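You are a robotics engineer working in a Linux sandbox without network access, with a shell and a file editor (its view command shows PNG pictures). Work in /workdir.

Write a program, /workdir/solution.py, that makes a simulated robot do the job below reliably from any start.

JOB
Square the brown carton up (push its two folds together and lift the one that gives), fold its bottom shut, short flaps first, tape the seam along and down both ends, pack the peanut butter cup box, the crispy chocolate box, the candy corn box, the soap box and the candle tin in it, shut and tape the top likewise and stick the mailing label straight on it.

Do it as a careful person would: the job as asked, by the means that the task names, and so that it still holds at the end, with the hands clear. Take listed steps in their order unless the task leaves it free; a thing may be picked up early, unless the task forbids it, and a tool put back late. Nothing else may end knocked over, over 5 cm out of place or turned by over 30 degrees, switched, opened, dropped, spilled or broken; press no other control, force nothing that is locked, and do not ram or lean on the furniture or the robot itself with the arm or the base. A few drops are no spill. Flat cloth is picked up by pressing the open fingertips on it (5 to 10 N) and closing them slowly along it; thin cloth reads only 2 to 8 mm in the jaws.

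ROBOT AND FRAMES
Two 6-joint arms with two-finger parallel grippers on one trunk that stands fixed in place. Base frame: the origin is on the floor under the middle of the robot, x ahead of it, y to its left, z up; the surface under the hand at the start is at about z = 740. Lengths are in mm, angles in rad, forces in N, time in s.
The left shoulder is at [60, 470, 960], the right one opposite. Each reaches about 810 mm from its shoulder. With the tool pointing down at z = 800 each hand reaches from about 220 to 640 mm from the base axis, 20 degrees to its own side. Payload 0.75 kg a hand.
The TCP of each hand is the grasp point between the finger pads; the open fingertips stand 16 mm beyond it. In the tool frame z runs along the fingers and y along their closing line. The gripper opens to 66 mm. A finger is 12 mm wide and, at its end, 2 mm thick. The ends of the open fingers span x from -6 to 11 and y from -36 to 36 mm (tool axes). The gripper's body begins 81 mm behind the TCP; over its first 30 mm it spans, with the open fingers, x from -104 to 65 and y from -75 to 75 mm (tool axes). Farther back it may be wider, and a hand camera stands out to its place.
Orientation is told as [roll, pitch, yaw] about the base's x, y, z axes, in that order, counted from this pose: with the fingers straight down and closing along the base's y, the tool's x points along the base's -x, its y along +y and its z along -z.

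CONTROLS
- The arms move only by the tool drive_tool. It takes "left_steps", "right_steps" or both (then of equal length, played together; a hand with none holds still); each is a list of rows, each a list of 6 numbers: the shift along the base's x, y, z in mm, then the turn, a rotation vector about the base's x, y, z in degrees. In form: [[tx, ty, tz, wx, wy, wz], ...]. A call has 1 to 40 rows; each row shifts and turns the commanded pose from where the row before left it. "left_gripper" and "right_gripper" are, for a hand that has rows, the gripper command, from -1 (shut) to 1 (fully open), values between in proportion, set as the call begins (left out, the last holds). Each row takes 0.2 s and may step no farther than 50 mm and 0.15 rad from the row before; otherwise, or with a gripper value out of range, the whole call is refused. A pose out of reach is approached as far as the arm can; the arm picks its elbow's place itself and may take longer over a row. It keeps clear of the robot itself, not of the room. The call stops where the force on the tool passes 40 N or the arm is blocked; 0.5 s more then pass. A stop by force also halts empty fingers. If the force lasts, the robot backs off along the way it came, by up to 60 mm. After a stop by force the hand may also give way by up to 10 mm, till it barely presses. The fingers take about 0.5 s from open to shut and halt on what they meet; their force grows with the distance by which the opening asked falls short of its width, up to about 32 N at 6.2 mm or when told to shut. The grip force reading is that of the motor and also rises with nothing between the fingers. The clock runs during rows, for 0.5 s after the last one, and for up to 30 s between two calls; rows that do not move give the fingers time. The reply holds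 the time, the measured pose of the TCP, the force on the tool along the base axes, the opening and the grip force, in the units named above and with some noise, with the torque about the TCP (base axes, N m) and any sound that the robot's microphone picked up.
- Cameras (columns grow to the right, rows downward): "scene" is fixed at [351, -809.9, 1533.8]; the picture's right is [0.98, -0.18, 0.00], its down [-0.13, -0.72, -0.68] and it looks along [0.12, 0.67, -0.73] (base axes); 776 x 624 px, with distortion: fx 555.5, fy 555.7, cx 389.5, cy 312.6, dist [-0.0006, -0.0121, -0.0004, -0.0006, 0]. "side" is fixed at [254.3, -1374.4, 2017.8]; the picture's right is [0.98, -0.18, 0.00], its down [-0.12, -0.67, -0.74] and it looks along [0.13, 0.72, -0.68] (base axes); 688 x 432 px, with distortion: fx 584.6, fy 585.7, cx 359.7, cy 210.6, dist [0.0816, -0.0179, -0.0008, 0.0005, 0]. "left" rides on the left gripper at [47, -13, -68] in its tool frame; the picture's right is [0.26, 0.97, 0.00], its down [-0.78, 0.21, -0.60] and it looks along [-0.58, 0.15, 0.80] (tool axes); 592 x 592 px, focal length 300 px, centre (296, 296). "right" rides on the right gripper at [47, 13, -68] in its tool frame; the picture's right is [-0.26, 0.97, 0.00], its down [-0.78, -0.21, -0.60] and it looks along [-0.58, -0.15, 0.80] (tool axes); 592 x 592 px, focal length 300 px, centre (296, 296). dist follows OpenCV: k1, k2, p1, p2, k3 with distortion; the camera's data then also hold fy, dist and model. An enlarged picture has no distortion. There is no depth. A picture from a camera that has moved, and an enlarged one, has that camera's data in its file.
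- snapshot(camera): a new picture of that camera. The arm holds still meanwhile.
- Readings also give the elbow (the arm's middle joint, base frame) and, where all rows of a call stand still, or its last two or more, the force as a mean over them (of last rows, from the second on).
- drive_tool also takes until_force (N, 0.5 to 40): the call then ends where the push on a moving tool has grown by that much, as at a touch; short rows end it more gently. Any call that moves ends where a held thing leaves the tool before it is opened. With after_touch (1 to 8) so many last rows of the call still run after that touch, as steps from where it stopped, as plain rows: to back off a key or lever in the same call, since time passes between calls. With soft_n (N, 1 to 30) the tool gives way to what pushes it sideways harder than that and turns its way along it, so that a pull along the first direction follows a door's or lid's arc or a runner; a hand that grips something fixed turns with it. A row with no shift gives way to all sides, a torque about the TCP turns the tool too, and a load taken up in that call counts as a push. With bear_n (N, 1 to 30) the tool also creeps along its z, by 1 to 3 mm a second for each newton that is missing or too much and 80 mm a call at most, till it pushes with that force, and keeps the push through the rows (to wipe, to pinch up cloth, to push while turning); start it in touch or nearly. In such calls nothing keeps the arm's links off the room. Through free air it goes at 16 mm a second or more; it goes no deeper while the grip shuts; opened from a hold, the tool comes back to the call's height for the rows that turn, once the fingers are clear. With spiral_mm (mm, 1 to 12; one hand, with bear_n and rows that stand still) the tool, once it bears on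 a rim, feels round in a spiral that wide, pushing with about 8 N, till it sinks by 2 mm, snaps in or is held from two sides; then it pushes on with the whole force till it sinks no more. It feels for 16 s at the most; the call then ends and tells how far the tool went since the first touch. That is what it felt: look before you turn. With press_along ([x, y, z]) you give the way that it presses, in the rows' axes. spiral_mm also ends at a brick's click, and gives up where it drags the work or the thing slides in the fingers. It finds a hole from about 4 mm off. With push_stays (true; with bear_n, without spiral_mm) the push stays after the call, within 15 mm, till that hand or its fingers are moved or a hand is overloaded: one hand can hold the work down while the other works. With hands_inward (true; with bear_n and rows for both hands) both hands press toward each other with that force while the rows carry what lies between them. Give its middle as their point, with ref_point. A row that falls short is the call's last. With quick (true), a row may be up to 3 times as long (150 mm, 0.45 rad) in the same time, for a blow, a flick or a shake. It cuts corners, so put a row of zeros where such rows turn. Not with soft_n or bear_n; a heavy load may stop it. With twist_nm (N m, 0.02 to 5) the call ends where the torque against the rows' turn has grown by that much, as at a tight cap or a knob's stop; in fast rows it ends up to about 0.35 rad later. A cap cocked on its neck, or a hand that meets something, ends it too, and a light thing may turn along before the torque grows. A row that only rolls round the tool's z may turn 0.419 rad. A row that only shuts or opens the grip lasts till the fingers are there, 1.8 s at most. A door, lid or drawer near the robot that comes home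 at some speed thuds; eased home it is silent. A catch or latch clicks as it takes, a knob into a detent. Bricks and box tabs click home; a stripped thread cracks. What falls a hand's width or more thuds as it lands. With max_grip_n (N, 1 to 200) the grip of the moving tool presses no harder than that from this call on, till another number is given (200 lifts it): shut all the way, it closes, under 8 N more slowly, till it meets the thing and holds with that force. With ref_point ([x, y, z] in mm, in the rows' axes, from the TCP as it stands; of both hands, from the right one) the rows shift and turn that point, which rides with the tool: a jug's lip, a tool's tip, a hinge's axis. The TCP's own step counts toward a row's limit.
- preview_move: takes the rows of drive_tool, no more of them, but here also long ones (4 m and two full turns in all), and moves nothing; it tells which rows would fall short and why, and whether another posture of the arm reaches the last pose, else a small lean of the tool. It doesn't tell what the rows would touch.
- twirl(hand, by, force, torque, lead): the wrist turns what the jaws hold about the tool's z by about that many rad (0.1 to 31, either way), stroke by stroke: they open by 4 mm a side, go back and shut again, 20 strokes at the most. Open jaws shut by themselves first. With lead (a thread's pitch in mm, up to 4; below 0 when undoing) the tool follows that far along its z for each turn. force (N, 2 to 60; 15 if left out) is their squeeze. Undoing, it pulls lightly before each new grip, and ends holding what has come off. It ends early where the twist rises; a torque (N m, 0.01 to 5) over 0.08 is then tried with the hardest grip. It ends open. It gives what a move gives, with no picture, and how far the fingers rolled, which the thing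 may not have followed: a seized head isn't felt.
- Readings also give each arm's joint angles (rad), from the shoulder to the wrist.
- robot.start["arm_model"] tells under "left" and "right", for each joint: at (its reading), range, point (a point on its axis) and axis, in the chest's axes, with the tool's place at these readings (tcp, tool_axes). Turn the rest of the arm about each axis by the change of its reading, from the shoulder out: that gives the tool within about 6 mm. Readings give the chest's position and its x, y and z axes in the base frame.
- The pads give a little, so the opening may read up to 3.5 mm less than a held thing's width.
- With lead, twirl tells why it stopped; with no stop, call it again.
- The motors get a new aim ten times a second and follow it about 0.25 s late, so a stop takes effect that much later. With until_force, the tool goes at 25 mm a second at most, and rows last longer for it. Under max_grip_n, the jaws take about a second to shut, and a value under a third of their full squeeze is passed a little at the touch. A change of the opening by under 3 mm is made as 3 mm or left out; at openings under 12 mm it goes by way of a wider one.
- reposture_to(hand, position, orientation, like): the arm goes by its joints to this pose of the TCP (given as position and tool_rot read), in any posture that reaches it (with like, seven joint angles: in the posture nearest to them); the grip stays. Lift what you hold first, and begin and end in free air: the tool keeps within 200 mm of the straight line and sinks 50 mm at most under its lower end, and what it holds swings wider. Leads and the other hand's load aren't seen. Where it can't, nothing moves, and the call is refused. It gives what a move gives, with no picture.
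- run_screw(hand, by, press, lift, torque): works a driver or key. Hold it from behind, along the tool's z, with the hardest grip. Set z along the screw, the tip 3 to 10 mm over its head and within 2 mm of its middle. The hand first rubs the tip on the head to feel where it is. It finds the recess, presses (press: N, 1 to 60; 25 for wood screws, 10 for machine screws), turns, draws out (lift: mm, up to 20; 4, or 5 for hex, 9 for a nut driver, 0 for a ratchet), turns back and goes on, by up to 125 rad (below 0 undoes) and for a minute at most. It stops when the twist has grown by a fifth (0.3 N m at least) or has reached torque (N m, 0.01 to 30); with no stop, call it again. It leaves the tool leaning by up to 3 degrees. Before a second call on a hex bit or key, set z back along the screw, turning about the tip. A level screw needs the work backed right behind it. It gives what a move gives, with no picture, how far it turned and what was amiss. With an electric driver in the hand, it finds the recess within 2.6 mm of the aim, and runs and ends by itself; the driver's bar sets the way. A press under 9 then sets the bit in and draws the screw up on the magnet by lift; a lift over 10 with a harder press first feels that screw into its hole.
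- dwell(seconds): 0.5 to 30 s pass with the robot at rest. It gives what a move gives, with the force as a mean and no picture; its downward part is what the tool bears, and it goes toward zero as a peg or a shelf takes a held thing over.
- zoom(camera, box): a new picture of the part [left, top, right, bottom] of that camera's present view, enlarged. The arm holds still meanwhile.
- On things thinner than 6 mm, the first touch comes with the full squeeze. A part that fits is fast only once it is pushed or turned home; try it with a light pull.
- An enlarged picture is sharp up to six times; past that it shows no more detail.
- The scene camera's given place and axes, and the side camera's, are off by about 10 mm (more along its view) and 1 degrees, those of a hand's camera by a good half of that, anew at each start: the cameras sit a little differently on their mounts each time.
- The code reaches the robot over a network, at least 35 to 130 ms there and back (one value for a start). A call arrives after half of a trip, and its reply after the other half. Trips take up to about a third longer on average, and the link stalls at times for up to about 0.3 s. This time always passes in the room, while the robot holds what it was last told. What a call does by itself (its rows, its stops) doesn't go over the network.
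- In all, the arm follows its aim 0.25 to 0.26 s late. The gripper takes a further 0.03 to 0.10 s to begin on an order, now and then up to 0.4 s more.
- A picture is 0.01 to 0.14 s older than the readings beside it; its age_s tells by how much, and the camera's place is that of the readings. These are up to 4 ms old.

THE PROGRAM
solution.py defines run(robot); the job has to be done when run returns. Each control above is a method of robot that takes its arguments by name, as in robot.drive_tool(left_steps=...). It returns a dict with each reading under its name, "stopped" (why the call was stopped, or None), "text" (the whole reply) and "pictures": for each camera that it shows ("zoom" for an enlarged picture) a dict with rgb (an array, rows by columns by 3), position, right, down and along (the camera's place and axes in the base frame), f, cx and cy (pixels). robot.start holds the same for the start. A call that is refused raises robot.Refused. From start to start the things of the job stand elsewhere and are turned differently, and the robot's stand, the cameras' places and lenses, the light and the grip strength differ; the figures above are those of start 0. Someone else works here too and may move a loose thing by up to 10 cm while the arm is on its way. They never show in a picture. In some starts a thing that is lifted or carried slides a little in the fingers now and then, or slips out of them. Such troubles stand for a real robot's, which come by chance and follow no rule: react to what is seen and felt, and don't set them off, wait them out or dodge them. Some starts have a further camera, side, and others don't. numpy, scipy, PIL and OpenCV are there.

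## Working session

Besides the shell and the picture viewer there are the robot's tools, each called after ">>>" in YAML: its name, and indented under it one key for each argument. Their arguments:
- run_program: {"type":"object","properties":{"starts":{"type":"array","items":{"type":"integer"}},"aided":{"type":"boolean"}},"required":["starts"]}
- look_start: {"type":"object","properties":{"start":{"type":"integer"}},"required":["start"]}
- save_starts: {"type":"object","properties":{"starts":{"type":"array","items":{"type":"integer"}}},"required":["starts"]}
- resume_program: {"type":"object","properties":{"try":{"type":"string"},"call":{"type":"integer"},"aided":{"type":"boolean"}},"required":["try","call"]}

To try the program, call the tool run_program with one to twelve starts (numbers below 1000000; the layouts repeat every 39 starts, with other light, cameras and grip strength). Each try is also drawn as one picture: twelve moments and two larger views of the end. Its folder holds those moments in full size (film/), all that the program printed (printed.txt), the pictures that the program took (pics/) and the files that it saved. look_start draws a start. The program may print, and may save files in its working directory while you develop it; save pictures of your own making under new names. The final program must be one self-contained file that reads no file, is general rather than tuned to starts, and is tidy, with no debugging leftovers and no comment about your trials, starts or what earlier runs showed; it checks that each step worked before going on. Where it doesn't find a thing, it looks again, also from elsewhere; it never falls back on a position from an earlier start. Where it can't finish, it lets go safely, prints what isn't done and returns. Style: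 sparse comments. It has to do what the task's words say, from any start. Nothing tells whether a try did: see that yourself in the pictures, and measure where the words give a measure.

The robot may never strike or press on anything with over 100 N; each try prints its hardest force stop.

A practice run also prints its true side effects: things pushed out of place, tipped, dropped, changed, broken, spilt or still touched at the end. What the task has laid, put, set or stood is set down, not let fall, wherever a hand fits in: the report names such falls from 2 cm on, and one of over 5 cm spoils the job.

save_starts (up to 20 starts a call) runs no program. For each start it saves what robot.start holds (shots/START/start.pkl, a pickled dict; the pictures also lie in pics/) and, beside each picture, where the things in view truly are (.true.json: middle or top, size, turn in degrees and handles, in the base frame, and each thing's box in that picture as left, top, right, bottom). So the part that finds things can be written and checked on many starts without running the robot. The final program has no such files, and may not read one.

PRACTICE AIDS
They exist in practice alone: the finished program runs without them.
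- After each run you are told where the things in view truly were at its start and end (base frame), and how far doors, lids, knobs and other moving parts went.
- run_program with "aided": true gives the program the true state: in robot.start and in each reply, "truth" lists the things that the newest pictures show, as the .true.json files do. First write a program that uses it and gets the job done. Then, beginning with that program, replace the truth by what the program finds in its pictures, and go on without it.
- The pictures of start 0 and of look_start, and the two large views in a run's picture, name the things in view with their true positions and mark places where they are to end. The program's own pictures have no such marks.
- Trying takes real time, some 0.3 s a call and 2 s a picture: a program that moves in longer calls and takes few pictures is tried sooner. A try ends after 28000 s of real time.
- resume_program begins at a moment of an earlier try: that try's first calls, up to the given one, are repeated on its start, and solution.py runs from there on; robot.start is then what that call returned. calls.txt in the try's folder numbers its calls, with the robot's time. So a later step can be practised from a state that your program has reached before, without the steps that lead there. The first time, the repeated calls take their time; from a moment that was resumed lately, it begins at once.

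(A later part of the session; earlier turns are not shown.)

```bash
cd /workdir; ls; ls runs | tail -20; cat solution.py
```

```text
dev
last.sh
mont.py
pics
runs
sh.sh
shots
solution.py
start0
v
018_start16
019_start16
020_start16
021_start16
022_start16
023_start16
024_start16
025_start16
026_start16
027_start16
028_start16
029_start16
030_start16
031_start16
032_start16
033_start16
034_start16
035_start16
036_start16
037_start16
import sys; sys.path.insert(0,'/workdir/dev')
from steps import *
def run(robot):
    b=Bot(robot,'036_start16',218)
    c0=vec(401,-7,876); psi0=64; a=dict(left=90,right=-90); K0=frame(psi0)
    for h in HANDS: b.mem['point'+h]=vec(9,0,16)
    b.go(**{h:(b.cmd[h][0]+Z*90,b.cmd[h][1]) for h in HANDS})
    P=clamp2(c0+Z*90,K0,a,out=60,tilt=20); b.swing(**P); b.status('high')
    n,t=axes(psi0)
    for tilt in (40,30,20,10,0,-10):
        b.go(**clamp2(c0,K0,a,out=15,tilt=tilt)); b.settle(*HANDS)
        b.go(**clamp2(c0,K0,a,out=0,tilt=tilt),speed=5,track=[t,Z])
        b.go(**clamp2(c0,K0,a,force=6,tilt=tilt),track=[t,Z]); b.status(f'force {tilt}')
        b.go(**clamp2(c0+14*Z,K0,a,force=6,tilt=tilt),speed=5,track=BLIND); b.status('lift'); b.tr()
        log([b.thing(k) and b.thing(k)['centre'] for k in ('brown carton back wall','brown carton right wall','brown carton left wall')])
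        b.go(**clamp2(c0,K0,a,force=6,tilt=tilt),speed=5,track=BLIND)
        b.go(**clamp2(c0,K0,a,out=8,tilt=tilt),track=BLIND)
```

```bash
cd /workdir; wc -l dev/*.py; cat dev/kin.py dev/bot.py
```

```text
  218 dev/bot.py
   15 dev/ex.py
   37 dev/fitarm.py
   54 dev/kin.py
   42 dev/lay.py
   44 dev/mock.py
   17 dev/off.py
   77 dev/sfm.py
  100 dev/steps.py
  604 total
import numpy as np
from scipy.spatial.transform import Rotation as Rot

R0 = np.diag([-1.0, 1.0, -1.0])
X, Y, Z = np.eye(3)
SHOULDER = {'left': np.array([60.0, 470.0, 960.0]), 'right': np.array([60.0, -470.0, 960.0])}
LO = np.array([-3.054, -1.815, 0.035, -3.054, -1.833, -3.054])
HI = np.array([3.054, 1.222, 3.107, 3.054, 2.199, 3.054])

def vec(*a): return np.array(a, float)
def unit(v): return np.asarray(v, float) / np.linalg.norm(v)
def rot(axis, deg): return Rot.from_rotvec(unit(axis) * np.radians(deg)).as_matrix()
def rotv(v): return Rot.from_rotvec(v).as_matrix()
def logr(R): return Rot.from_matrix(R).as_rotvec()
def from_rpy(rpy): return Rot.from_euler('xyz', rpy).as_matrix() @ R0
def to_rpy(R): return Rot.from_matrix(R @ R0.T).as_euler('xyz')
def aim(z, y=None, x=None):
    z = unit(z)
    if y is not None:
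        y = unit(np.asarray(y, float) - z * np.dot(y, z)); x = np.cross(y, z)
    else:
        x = unit(np.asarray(x, float) - z * np.dot(x, z)); y = np.cross(z, x)
    return np.column_stack([x, y, z])
def Rz(a): c, s = np.cos(a), np.sin(a); return np.array([[c, -s, 0], [s, c, 0], [0, 0, 1.]])
def Ry(a): c, s = np.cos(a), np.sin(a); return np.array([[c, 0, s], [0, 1., 0], [-s, 0, c]])
def Rx(a): c, s = np.cos(a), np.sin(a); return np.array([[1., 0, 0], [0, c, -s], [0, s, c]])
SIGN = {'right': np.array([1, 1, 1, 1, 1, 1.]), 'left': np.array([-1, 1, 1, -1, 1, -1.])}
def chain(hand, q):
    q = np.asarray(q, float) * SIGN[hand]
    s = SHOULDER[hand]
    A = Rz(q[0]); B = A @ Ry(q[1]); e = s + B @ vec(60, 0, 300)
    C = B @ Ry(q[2]); w = e + C @ vec(0, 0, 300)
    D = C @ Rz(q[3]); E = D @ Ry(q[4]); F = E @ Rz(q[5])
    axes = np.array([Z, A[:, 1], A[:, 1], C[:, 2], D[:, 1], E[:, 2]]) * SIGN[hand][:, None]
    return w + 200 * F[:, 2], F, np.array([s, s, e, w, w, w]), axes
def fk(hand, q): return chain(hand, q)[:2]
def ik(hand, p, R, near=None):
    w = np.asarray(p) - 200 * R[:, 2] - SHOULDER[hand]
    q1 = np.arctan2(w[1], w[0]); r = np.hypot(w[0], w[1]); d = np.hypot(r, w[2])
    L1, L2, off = np.hypot(60, 300), 300., np.arctan2(60, 300)
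    if d > L1 + L2 - 0.5 or d < 60: return None
    a = np.arccos((L1**2 + d*d - L2**2) / (2*L1*d)); b = np.arccos((L2**2 + d*d - L1**2) / (2*L2*d))
    t = np.arctan2(r, w[2]); q2 = t - a - off; q3 = t + b - q2
    M = (Rz(q1) @ Ry(q2 + q3)).T @ R
    out = []
    for sg in (1, -1):
        q5 = sg * np.arccos(np.clip(M[2, 2], -1, 1))
        q = vec(q1, q2, q3, np.arctan2(sg*M[1, 2], sg*M[0, 2]), q5, np.arctan2(sg*M[2, 1], -sg*M[2, 0])) * SIGN[hand]
        out.append(q)
    if near is None: return out[0]
    for q in out:
        for j in (3, 5): q[j] += 2*np.pi*np.round((near[j]-q[j])/2/np.pi)
    return min(out, key=lambda q: np.abs(q - near).sum())
def margin(q): return -1 if q is None else float(min((q - LO).min(), (HI - q).min()))
import sys, time, pickle, os, hashlib
import numpy as np, cv2
from scipy.optimize import least_squares
from kin import *
np.set_printoptions(precision=1, suppress=True, linewidth=220)
HANDS = ('left', 'right')
SIDE = {'left': 1, 'right': -1}
LOG = open('log.txt', 'a')
def log(*a): print(*a, file=LOG, flush=True)
MOUNT_R = {h: Rot.from_matrix([[0.2561*s, -0.7757, -0.5768], [0.9666, 0.2055*s, 0.1528*s], [0, -0.5967, 0.8025]]).as_matrix() for h, s in SIDE.items()}
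MOUNT_T = {h: vec(47.55, -12.6*s, -67.77) for h, s in SIDE.items()}

FRICTION = vec(3, 11.5, 7, 4, 6, 5) / 1000
BLIND = np.zeros((0, 3))
STIFFNESS = vec(43, 265, 227, 10.4, 37.1, 10.4) * 1000
def push(pose): return pose[2] if len(pose) > 2 else np.zeros(3)
def give(h, q, F, at):
    p, R, P, A = chain(h, q)
    return np.cross(A, p + R @ at - P) @ F / STIFFNESS

class View:
    def __init__(s, pic):
        s.rgb = pic['rgb']; s.C = np.array(pic['position'], float)
        s.R = Rot.from_matrix(np.column_stack([pic['right'], pic['down'], pic['along']])).as_matrix()
        s.f = vec(pic['f'], pic.get('fy', pic['f'])); s.c = vec(pic['cx'], pic['cy']) - 0.5
    def project(s, P):
        c = (np.asarray(P) - s.C) @ s.R
        return c[..., :2] / np.maximum(c[..., 2:], 1e-3) * s.f + s.c
    def local(s, uv):
        d = (np.asarray(uv, float) - s.c) / s.f
        d = np.concatenate([d, np.ones(d.shape[:-1] + (1,))], -1)
        return d / np.linalg.norm(d, axis=-1, keepdims=True)
    def on_plane(s, uv, z):
        d = s.local(uv) @ s.R.T
        return s.C + d * ((z - s.C[2]) / d[..., 2:])

def hand_camera(h, q, cal):
    p, R = fk(h, q + cal[:6])
    return p + R @ (MOUNT_T[h] + cal[6:9]), R @ rotv(cal[9:]) @ MOUNT_R[h]


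TIP = vec(4, 0, 16)
def tip(p, R, F=np.zeros(3), at=TIP): return (np.asarray(p, float) - R @ at, R, np.asarray(F, float))

class Bot:
    watch = ['C']
    def __init__(s, robot, run=None, call=0):
        s.robot = robot; s.r = robot.start; s.n = 0
        s.cal = {h: np.zeros(12) for h in HANDS}
        s.raw = {h: s.raw_pose(h) for h in HANDS}
        s.cmd = dict(s.raw); s.mem = {}
        if run:
            s.n, s.cal, s.raw, s.cmd, s.mem = pickle.load(open(f'/workdir/runs/{run}/st/{call}', 'rb'))
            s.status('resumed')
        os.makedirs('st', exist_ok=True)
    def save(s):
        for h in HANDS: s.mem['q' + h] = s.q(h)
        if 'time' in s.r: pickle.dump((s.n, s.cal, s.raw, s.cmd, s.mem), open(f'st/{s.n}', 'wb'))
    def raw_pose(s, h): return np.array(s.r[h + '_position']), from_rpy(s.r[h + '_tool_rot'])
    def q(s, h): return np.delete(np.array(s.r[h + '_joint angles']), 2)
    def pose(s, h): return fk(h, s.q(h) + s.cal[h][:6])
    def force(s, h): return np.array(s.r[h + '_force'])
    def resync(s, h):
        s.raw[h] = s.raw_pose(h); s.cmd[h] = s.pose(h); s.mem.pop('lead' + h, None)
    def error(s, h):
        p, R = s.pose(h); at = s.mem.get('point' + h, TIP)
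        return s.cmd[h][0] + s.cmd[h][1] @ at - p - R @ at, logr(s.cmd[h][1] @ R.T)
    def settle(s, *hands, tol=2.0, track=np.eye(3)):
        for i in range(4):
            bad = [h for h in hands if np.linalg.norm(np.reshape(track, (-1, 3)) @ s.error(h)[0]) > tol or (i == 0 and np.linalg.norm(s.error(h)[1]) > 0.02)]
            if not bad: break
            s.send({h: [s.cmd[h]] for h in bad}, track=track)
    def send(s, paths, track=np.eye(3), **kw):
        args = {}; ends = {}; expect = {}
        for h, path in paths.items():
            rows = []; p0, Ra = s.raw[h]; q = ik(h, *s.cmd[h][:2], s.q(h)); at = s.mem.get('point' + h, TIP)
            now = s.q(h) + s.cal[h][:6]; lead = s.mem.get('lead' + h, np.zeros(6))
            for pose in path:
                p, R = pose[:2]
                q = ik(h, p, R, q)
                if margin(q) < 0: raise RuntimeError(f'{h} cannot reach {p} {R[:,2]} {q}')
                moves = np.abs(q - now) > 0.002
                lead = np.where(moves, FRICTION * np.sign(q - now), lead); now = np.where(moves, q, now)
                extra = give(h, q, push(pose), at)
                if s.mem.get('load' + h): extra += give(h, q, s.mem['load' + h][0] * Z, s.mem['load' + h][1])
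                p, R = fk(h, q + extra + lead - s.cal[h][:6])
                row = np.r_[(p - p0).round(1), np.degrees(logr(R @ Ra.T)).round(2)]
                row /= max(1, np.linalg.norm(row[:3]) / 49.5, np.linalg.norm(row[3:]) / 8.5)
                rows.append(row.tolist()); p0, Ra = p0 + row[:3], rotv(np.radians(row[3:])) @ Ra
            args[h + '_steps'] = rows; ends[h] = (p0, Ra); s.mem['lead' + h] = lead
        s.r = s.robot.drive_tool(**args, **kw); s.n += 1
        for h, path in paths.items():
            s.cmd[h] = path[-1]; s.raw[h] = ends[h]
            A = np.reshape(track[h] if isinstance(track, dict) else track, (-1, 3)); dp, dr = s.error(h)
            turn = rotv(-0.6 * dr * (len(A) == 3)); arm = ends[h][1] @ s.mem.get('point' + h, TIP)
            s.raw[h] = (ends[h][0] - 0.7 * A.T @ (A @ dp) + arm - turn @ arm, turn @ ends[h][1])
        if s.r['stopped']:
            log('STOP', s.n, s.r['stopped'])
            for h in paths: s.resync(h)
        for k in s.r:
            if 'sound' in k or 'hear' in k or 'micro' in k: log('SOUND', s.n, k, s.r[k])
        s.save()
        return s.r
    def follow(s, speed=28, turn=0.1, **tg):
        kw = {k: tg.pop(k) for k in list(tg) if k not in HANDS}
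        paths = {h: [] for h in tg}; last = {h: s.cmd[h] for h in tg}
        for i in range(len(next(iter(tg.values())))):
            n = 1
            for h in tg:
                p, R = tg[h][i][:2]
                n = max(n, np.linalg.norm(push(tg[h][i]) - push(last[h])) / 1.5)
                n = max(n, np.linalg.norm(p - last[h][0]) / speed, np.linalg.norm(logr(R @ last[h][1].T)) / turn)
            n = int(np.ceil(n - 1e-6))
            for h in tg:
                p, R = tg[h][i][:2]; p0, Ra = last[h][:2]; w = logr(R @ Ra.T); F0, F = push(last[h]), push(tg[h][i])
                paths[h] += [(p0 + (p - p0) * t, rotv(w * t) @ Ra, F0 + (F - F0) * t) for t in np.arange(1, n + 1) / n]; last[h] = (p, R, F)
        for i in range(0, len(paths[h]), 40):
            s.send({h: v[i:i + 40] for h, v in paths.items()}, **kw)
            if s.r['stopped']: break
        return s.r['stopped']
    def swing(s, **tg):
        kw = {k: tg.pop(k) for k in list(tg) if k not in HANDS}
        q0 = {h: ik(h, *s.cmd[h][:2], s.q(h)) for h in tg}
        q1 = {h: ik(h, *tg[h][:2], kw.pop('like', None)) for h in tg}
        n = int(max(np.abs(q1[h] - q0[h]).max() for h in tg) / 0.08) + 1
        return s.follow(**{h: [fk(h, q0[h] + (q1[h] - q0[h]) * t) for t in np.arange(1, n + 1) / n] for h in tg}, **{'speed': 40, 'turn': 0.13, **kw})
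    def tip(s, h):
        p, R = s.pose(h); return p + R @ TIP
    def go(s, **tg): return s.follow(**{k: [v] if k in HANDS else v for k, v in tg.items()})
    def shift(s, h, d, **kw): return s.go(**{h: (s.cmd[h][0] + d, s.cmd[h][1])}, **kw)
    def grip(s, h, v, n=1, **kw): s.send({h: [s.cmd[h]] * n}, track=BLIND, **{h + '_gripper': v}, **kw)
    def grips(s, v, n=2, **kw): s.send({h: [s.cmd[h]] * n for h in HANDS}, track=BLIND, left_gripper=v, right_gripper=v, **kw)
    def wait(s, t): s.r = s.robot.dwell(seconds=t); s.n += 1; s.save()
    def look(s, h):
        r = s.robot.snapshot(camera=h); s.n += 1
        s.truth = r.get('truth')
        v = View(r['pictures'][h]); R = v.R @ MOUNT_R[h].T
        v.hand, v.q = h, ik(h, v.C - R @ MOUNT_T[h], R, s.q(h))
        v.C, v.R = hand_camera(h, v.q, s.cal[h])
        return v
    def status(s, tag=''):
        t = f'[{s.n}] {tag} t={s.r["time"]}'
        for h in HANDS:
            p, R = s.pose(h)
            t += f' | {h[0]} {p + R @ TIP} e{-s.error(h)[0]} r{np.degrees(np.linalg.norm(s.error(h)[1])):.1f} F{s.force(h)} o{s.r[h + "_opening"]}'
        log(t)
    def peek(s, tag='', cam='scene', at=(430, 0, 830), r=330, show=True):
        v = View(s.mem['cams'][cam]); c = v.project(vec(*at)); k = r * v.f[0] / np.linalg.norm(vec(*at) - v.C)
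        H, W = s.mem['cams'][cam]['shape'][:2]
        box = [int(max(0, c[0] - k)), int(max(0, c[1] - k * .8)), int(min(W, c[0] + k)), int(min(H, c[1] + k * .8))]
        r = s.robot.zoom(camera=cam, box=box); s.n += 1
        s.mem['k'] = s.mem.get('k', 0) + 1
        cv2.imwrite(f'p{s.n:03d}_{tag}.png', r['pictures']['zoom']['rgb'][:, :, ::-1])
        s.truth = r.get('truth')
        if show and s.truth: s.show()
    def show(s):
        o = []
        for t in s.truth:
            n = t['name'].replace('brown carton', 'C').replace(' flap', '').replace('bottom', 'B').replace('top', 'T')
            if 'now' in t: o.append(f"{n[2:]}={t['now']:.0f}")
            elif n in s.watch: o.append(f"{n} {t['centre']} y{t['yaw']} t{t['tilt']}")
        log('     ', ', '.join(sorted(o)))
    def tr(s, cam='scene'):
        r = s.robot.snapshot(camera=cam); s.n += 1; s.truth = r.get('truth'); s.show()
    def thing(s, name): return next((t for t in s.truth if t['name'] == name), None)

def calibrate(b):
    b.mem['cams'] = {c: {**{k: v for k, v in p.items() if k != 'rgb'}, 'rgb': None, 'shape': p['rgb'].shape} for c, p in b.robot.start['pictures'].items()}
    views = []
    stations = [((400, 330, 1010), (0, 0, 0)), ((420, 400, 960), (-28, 12, -35)), ((430, 190, 970), (-25, -18, -10)),
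                ((350, 260, 1050), (18, -10, -55)), ((470, 250, 950), (10, 15, 25)), ((400, 150, 1030), (-35, -5, -60))]
    for p, w in stations:
        b.go(**{h: (vec(*p) * (1, SIDE[h], 1), Rz(np.radians(w[2] * SIDE[h])) @ rotv(np.radians((w[0] * SIDE[h], w[1], 0))) @ R0) for h in HANDS}, speed=32, turn=0.12)
        views += [b.look(h) for h in HANDS]
    pickle.dump(views, open('calviews.pkl', 'wb'))
    b.cal = solve_calibration(views)
    for h in HANDS: b.cmd[h] = fk(h, ik(h, *b.raw[h], b.q(h)) + b.cal[h][:6])
    for v in views: v.C, v.R = hand_camera(v.hand, v.q, b.cal[v.hand])
    return views

def solve_calibration(views):
    sift = cv2.SIFT_create(1200, contrastThreshold=0.02); feats = []
    for v in views:
        bright = np.median([u.rgb.max(2) for u in views if u.hand == v.hand], axis=0)
        mask = cv2.erode((bright > 0.5 * np.percentile(bright, 75)).astype(np.uint8), np.ones((11, 11)))
        k, d = sift.detectAndCompute(cv2.cvtColor(v.rgb, cv2.COLOR_RGB2GRAY), mask)
        feats.append((v.local([x.pt for x in k]), d))
    rows = []
    for i, (ra, da) in enumerate(feats):
        for j, (rb, db) in enumerate(feats[:i]):
            good = [m for m, n in cv2.BFMatcher().knnMatch(da, db, k=2) if m.distance < 0.7 * n.distance]
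            rows += [np.r_[i, j, ra[m.queryIdx], rb[m.trainIdx]] for m in good]
    rows = np.array(rows)
    spread = np.tile(np.r_[np.radians([1.5, 0.5, 0.5, 3, 1.5, 1.5]), 3, 3, 3, np.radians([0.4] * 3)], 2)
    def unpack(x): return dict(zip(HANDS, (x * spread).reshape(2, 12)))
    def misfit(x):
        cal = unpack(x); cams = [hand_camera(v.hand, v.q, cal[v.hand]) for v in views]
        C, R = np.array([c[0] for c in cams]), np.array([c[1] for c in cams])
        i, j = rows[:, 0].astype(int), rows[:, 1].astype(int)
        a, c = np.einsum('nij,nj->ni', R[i], rows[:, 2:5]), np.einsum('nij,nj->ni', R[j], rows[:, 5:])
        na, nc = np.cross(C[j] - C[i], a), np.cross(C[j] - C[i], c)
        return 300 * (na * c).sum(1) / np.sqrt((na ** 2 + nc ** 2).sum(1))
    x = np.zeros(24)
    for scale in (12, 6, 3, 1.5, 0.7, 0.4, 0.4):
        w = 1 / (1 + (misfit(x) / scale) ** 2) / scale / 2
        x = least_squares(lambda x: np.r_[misfit(x) * w, x], x, max_nfev=6).x
    e = np.abs(misfit(x)); log('calib', len(e), (e < 1).sum(), np.median(e[e < 1]).round(2))
    for h, c in unpack(x).items(): log(h, np.degrees(c[:6]).round(2), c[6:9], np.degrees(c[9:]).round(2))
    return unpack(x)
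def joints(s, **tg):
    kw = {k: tg.pop(k) for k in list(tg) if k not in HANDS}
    last = {h: ik(h, *s.cmd[h][:2], s.q(h)) for h in tg}; P = {h: [] for h in tg}
    for i in range(len(next(iter(tg.values())))):
        n = int(max(np.abs(tg[h][i] - last[h]).max() for h in tg) / 0.08) + 1
        for h in tg:
            P[h] += [fk(h, last[h] + (tg[h][i] - last[h]) * t) for t in np.arange(1, n + 1) / n]; last[h] = tg[h][i]
    return s.follow(**P, **{'speed': 40, 'turn': 0.13, **kw})
Bot.joints = joints
```

```bash
cd /workdir; cat dev/steps.py dev/ex.py dev/mock.py sh.sh
```

```text
from ex import *
rad=np.radians
def frame(yaw): return Rz(rad(yaw))
def square(b,c,yaw):
    F=frame(yaw); W=lambda x,y,z: vec(c[0],c[1],0)+F@vec(x,y,z)
    RL=F@aim(vec(0,-np.sin(0.7),-np.cos(0.7)),y=X)
    RR=lambda t: F@aim(vec(0,np.sin(rad(t)),-np.cos(rad(t))),y=-X)
    b.go(left=tip(W(0,216,800),RL),right=tip(W(0,-216,830),RR(12)))
    b.go(left=tip(W(0,214,756),RL),right=tip(W(0,-216,758),RR(12)),speed=12)
    b.settle(*HANDS,tol=3)
    b.go(left=tip(W(0,212,742),RL),right=tip(W(0,-216,745),RR(12)),speed=5)
    b.go(left=tip(W(0,203,742),RL),right=tip(W(0,-190,745),RR(12)),speed=5); b.status('pushed')
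    def arc(a0,a1,hinge=-35,step=4):
        P=[]
        for a in np.linspace(a0,a1,int(abs(a1-a0)/step)+1)[1:]:
            t=rad(a); r=158; off=np.interp(a,[0,30,60],[0,4,7])
            P.append(tip(W(0,hinge-r*np.cos(t)-off*np.sin(t),745+r*np.sin(t)-off*np.cos(t)),RR(np.interp(a,[0,10,45,135],[12,12,40,45]))))
        return P
    b.follow(right=arc(0,84)); b.status('84')
    hinge=-35
    top=lambda a,dz: tip(W(0,hinge+85-173*np.cos(rad(a)),744+173*np.sin(rad(a))+dz),RL)
    b.follow(left=[tip(W(0,250,790),RL),tip(W(0,250,950),RL),top(81,35)]); b.tr()
    b.go(left=top(81,-10),speed=8); b.status('top'); b.tr()
    A=np.linspace(81,135,13)[1:]
    b.shift('right',F@vec(0,-60,30)); b.tr()
    b.follow(left=[top(a,-10) for a in A]); b.status('135'); b.tr()
    b.grip('left',1,40); b.grip('left',1,15); b.tr()
    b.follow(left=[top(a,dz) for a,dz in zip(np.linspace(135,90,7),np.linspace(-10,-4,7))]); b.status('90'); b.tr()
    b.go(left=top(90,50)); b.tr()
def clamp(c,R,ax,k,half,tilt=30,at=(0,0,0),yaw=0,force=0):
    """poses of both hands pressing on opposite walls; ax points from right to left hand"""
    out={}
    for h in HANDS:
        n=-SIDE[h]*(R@ax); y=SIDE[h]*(R@k); m=np.cross(y,n)
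        t=rad(tilt)*(m@-Z)+rad(yaw)*(m@np.cross(Z,n))
        out[h]=tip(c+R@vec(*at)-n*half,aim(n*np.cos(t)+m*np.sin(t),y=y),n*force)
    return out
def both(P): return {h:[p[h] for p in P] for h in HANDS}
def carton(b):
    """true carton frame: x long (right->left wall), y front->back wall, z bottom->top"""
    T={t['name']:vec(*t['centre']) for t in b.truth if 'centre' in t}
    n='brown carton '
    return T
def short_arc(c,F,hz,a0,a1,step=8):
    P=[]
    for a in np.linspace(a0,a1,max(2,int(abs(a1-a0)/step)+1)):
        r=np.interp(a,[0,90,135],[55,55,55]); t=rad(a); tau=rad(np.interp(a,[0,70,120,150],[45,40,22,2])); o={}
        for h in HANDS:
            s=SIDE[h]; p=vec(0,s*(121.5-r*np.sin(t)+5*np.cos(t)),hz+r*np.cos(t)+3*np.sin(t))
            o[h]=tip(vec(*c[:2],0)+F@p,F@aim(vec(0,-s*np.sin(tau),-np.cos(tau)),y=s*X))
        P.append(o)
    return both(P)
def pinch(c,R,tau,at,out=0,half=121.5):
    """both hands on the short flaps. R columns: u (toward left hand), w (toward the pinched end), v"""
    u,w,v=R.T; t=rad(tau); z=-w*np.cos(t)+v*np.sin(t)
    return {h:(c+SIDE[h]*half*u+at[0]*w+at[1]*v-out*z,aim(z,y=u),np.zeros(3)) for h in HANDS}
def axes(psi):
    F=frame(psi); return F@X,F@Y
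def long_pinch(c,psi,z,tilt=25,out=0,along=40):
    n,t=axes(psi); o={}
    for h in HANDS:
        s=SIDE[h]; d=-s*t*np.sin(rad(tilt))-Z*np.cos(rad(tilt))
        o[h]=(vec(c[0],c[1],z)+s*(86.5*n+along*t)-out*d,aim(d,y=s*n))
    return o
def long_arc(c,psi,hz,a0,a1,step=8,sink=0,force=0):
    n,t=axes(psi); P=[]
    for a in np.linspace(a0,a1,max(2,int(abs(a1-a0)/step)+1)):
        r=55; A=rad(a); tau=rad(np.interp(a,[0,90],[50,40])); o={}
        for h in HANDS:
            s=SIDE[h]; p=vec(c[0],c[1],hz+r*np.cos(A)+4*np.sin(A)-sink)+s*n*(86.5-r*np.sin(A)+5*np.cos(A))+s*25*t
            o[h]=tip(p,aim(-s*n*np.sin(tau)-Z*np.cos(tau),y=-s*t),-Z*force)
        P.append(o)
    return both(P)
class Taper:
    def __init__(s,b,c,psi): s.b=b; s.c=vec(c[0],c[1],0); s.n,s.t=axes(psi)
    def G(s,u,z,phi,ft=0,fz=0): return (*gunpose(s.b,s.c+u*s.t+z*Z,s.t,phi),ft*s.t-fz*Z)
    def st(s,tag,at=None,r=130,cam='scene'):
        b=s.b; b.status(tag); d=roller(b)-s.c; G=b.pose('right')[1]@b.mem['gun'][1]; F=b.force('right')
        b.peek(tag,at=roller(b) if at is None else at,r=r,cam=cam,show=False); g=b.thing('black tape gun'); C=b.thing('brown carton')
        e=(vec(*g['centre'])-s.c-G@vec(-141,50,0)) if g else np.zeros(3)
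        log('   roller t,n,z',vec(d@s.t,d@s.n,d[2]),'phi %.1f'%np.degrees(np.arctan2(-G[:,0]@s.t,-G[2,0])),'via truth',vec(e@s.t,e@s.n,e[2]),'Ft %.1f'%(F@s.t),C and (C['centre'],C['yaw'],C['tilt']),
            [round(x['now']) for x in b.truth if x['name'] in('brown carton back bottom flap','brown carton front bottom flap')])
    def roll(s,*way,speed=5,**kw):
        b=s.b; W=[vec(*b.mem.get('way',way[0]))]+[vec(*w) for w in way]; P=[]
        for a,c in zip(W,W[1:]):
            k=int(max(np.linalg.norm((c-a)[:2])/speed,abs(c[2]-a[2])/1.5,np.abs((c-a)[3:]).max()/1))+1
            P+=[s.G(*(a+(c-a)*f)) for f in np.arange(1,k+1)/k]
        b.mem['way']=way[-1]
        return b.follow(right=P,**{'track':[s.n],**kw})
def eye(h,C,at,up=Z,roll=0):
    """tool pose that puts the hand camera at C looking at a point"""
    a=unit(np.asarray(at,float)-C); r=unit(np.cross(a,up)); Rc=np.column_stack([r,np.cross(a,r),a])@Rz(rad(roll)); R=Rc@MOUNT_R[h].T
    return (C-R@MOUNT_T[h],R)
def clamp2(c,K,a,force=0,out=0,tilt=33):
    """K columns: n, t, up of the carton as it stood at the start; a: angle of the pointing direction from -up toward -t"""
    n,t,u=K.T; o={}
    for h in HANDS:
        m=-u*np.cos(rad(a[h]))-t*np.sin(rad(a[h])); i=-SIDE[h]*n; T=rad(tilt); z=i*np.cos(T)+m*np.sin(T); x=i*np.sin(T)-m*np.cos(T)
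        o[h]=tip(c-i*(88.5+out),aim(z,x=x),i*force,at=vec(9,0,16))
    return o
from bot import *
def gunpose(b,p,t,phi):
    Gv=np.column_stack([-Z,-t,np.cross(-Z,-t)]); G=rot(Gv[:,2],phi)@Gv
    o,Rt=b.mem['gun']; R=G@Rt.T
    return p-R@o,R
def roller(b):
    p,R=b.pose('right'); return p+R@b.mem['gun'][0]
def regun(b):
    """in-hand pose from truth, gun near vertical"""
    g=b.thing('black tape gun'); p,R=b.pose('right'); G=R@b.mem['gun'][1]
    best=min(np.arange(-30,30,.25),key=lambda d:abs(np.degrees(np.arccos((G@rot(Y,d))[2,2]))-g['tilt']))
    G=G@rot(Y,best); ro=vec(*g['centre'])-G@vec(-141,50,0)
    log('regun',best,ro-roller(b)); b.mem['gun']=(R.T@(ro-p),R.T@G)
def hp(b,h,tag=''):
    v=b.look(h); cv2.imwrite(f'p{b.n:03d}_{h[0]}{tag}.png',v.rgb[:,:,::-1]); pickle.dump(v,open(f'view{b.n}.pkl','wb')); return v
"""dry run of solution.py: kinematics only"""
import sys,os,re,runpy,pickle; sys.path.insert(0,'/workdir/dev'); os.makedirs('/tmp/m',exist_ok=True); os.chdir('/tmp/m'); open('log.txt','w')
from bot import *
import bot
src=open('/workdir/solution.py').read(); m=re.search(r"Bot\(robot,'(\w+)',(\d+)\)",src)
st=pickle.load(open(f'/workdir/runs/{m[1]}/st/{m[2]}','rb'))
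class Mock:
    def __init__(s):
        s.t=0; s.cmd=dict(st[2]); s.q={h:st[4].get('q'+h) for h in HANDS}
        for h in HANDS:
            if s.q[h] is None: s.q[h]=ik(h,*s.cmd[h])
        s.start=s.reply(); s.o={}
    def reply(s):
        r=dict(time=round(s.t,1),stopped=None,text='')
        for h in HANDS:
            p,R=s.cmd[h]; r.update({h+'_position':p,h+'_tool_rot':to_rpy(R),h+'_joint angles':np.insert(s.q[h],2,0),h+'_force':[0,0,0],h+'_ft_torque':[0,0,0],h+'_opening':22})
        return r
    def drive_tool(s,**k):
        out=''
        for h in HANDS:
            Q=[s.q[h]]
            for r in k.get(h+'_steps',[]):
                assert np.linalg.norm(r[:3])<=50 and np.linalg.norm(r[3:])<=8.59,r
                p,R=s.cmd[h]; s.cmd[h]=(p+r[:3],rotv(np.radians(r[3:]))@R); s.q[h]=ik(h,*s.cmd[h],s.q[h]); Q.append(s.q[h]); n=len(Q)
            if len(Q)>1:
                Q=np.array(Q); d=np.abs(np.diff(Q,axis=0)).max(); mg=min(margin(q) for q in Q)
                if d>0.25 or mg<0.15 or '-v' in sys.argv: out+=f' {h} step {d:.2f} margin {mg:.2f} q {Q[-1].round(2).tolist()}'
        s.t+=n*.2+.5
        if out: print('  call',B.n+1,out)
        return s.reply()
    def dwell(s,seconds): s.t+=seconds; return s.reply()
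    def reposture_to(s,hand,position,orientation,like):
        s.cmd[hand]=(vec(*position),from_rpy(orientation)); s.q[hand]=ik(hand,*s.cmd[hand],np.delete(like,2)); return s.reply()
def nop(s,*a,**k): s.n+=1; s.truth=[]
Bot.peek=Bot.tr=nop
Bot.settle=lambda *a,**k:None
init=Bot.__init__
def i2(s,*a):
    global B; B=s; init(s,*a)
Bot.__init__=i2
import ex
def hp(b,*a,**k): b.n+=1
ex.hp=hp; ex.regun=lambda b:None
r=Mock(); runpy.run_path('/workdir/solution.py')['run'](r); print('mock ok',round(r.t))
#!/bin/bash
# show last run: log + montage of peeks
D=$(/workdir/last.sh); echo $D; cut -c1-${W:-260} $D/log.txt | tail -${N:-60}; grep -v "^truly" $D/printed.txt | tail -8 | cut -c1-300
python3 -c "import cv2,numpy;cv2.imwrite(\"/workdir/v/a.png\",numpy.zeros((8,8,3)))" 2>/dev/null; F=$(ls $D/p[0-9]*.png 2>/dev/null); [ -n "$F" ] && python3 /workdir/mont.py /workdir/v/a.png ${1:-4} ${2:-400} $F
```

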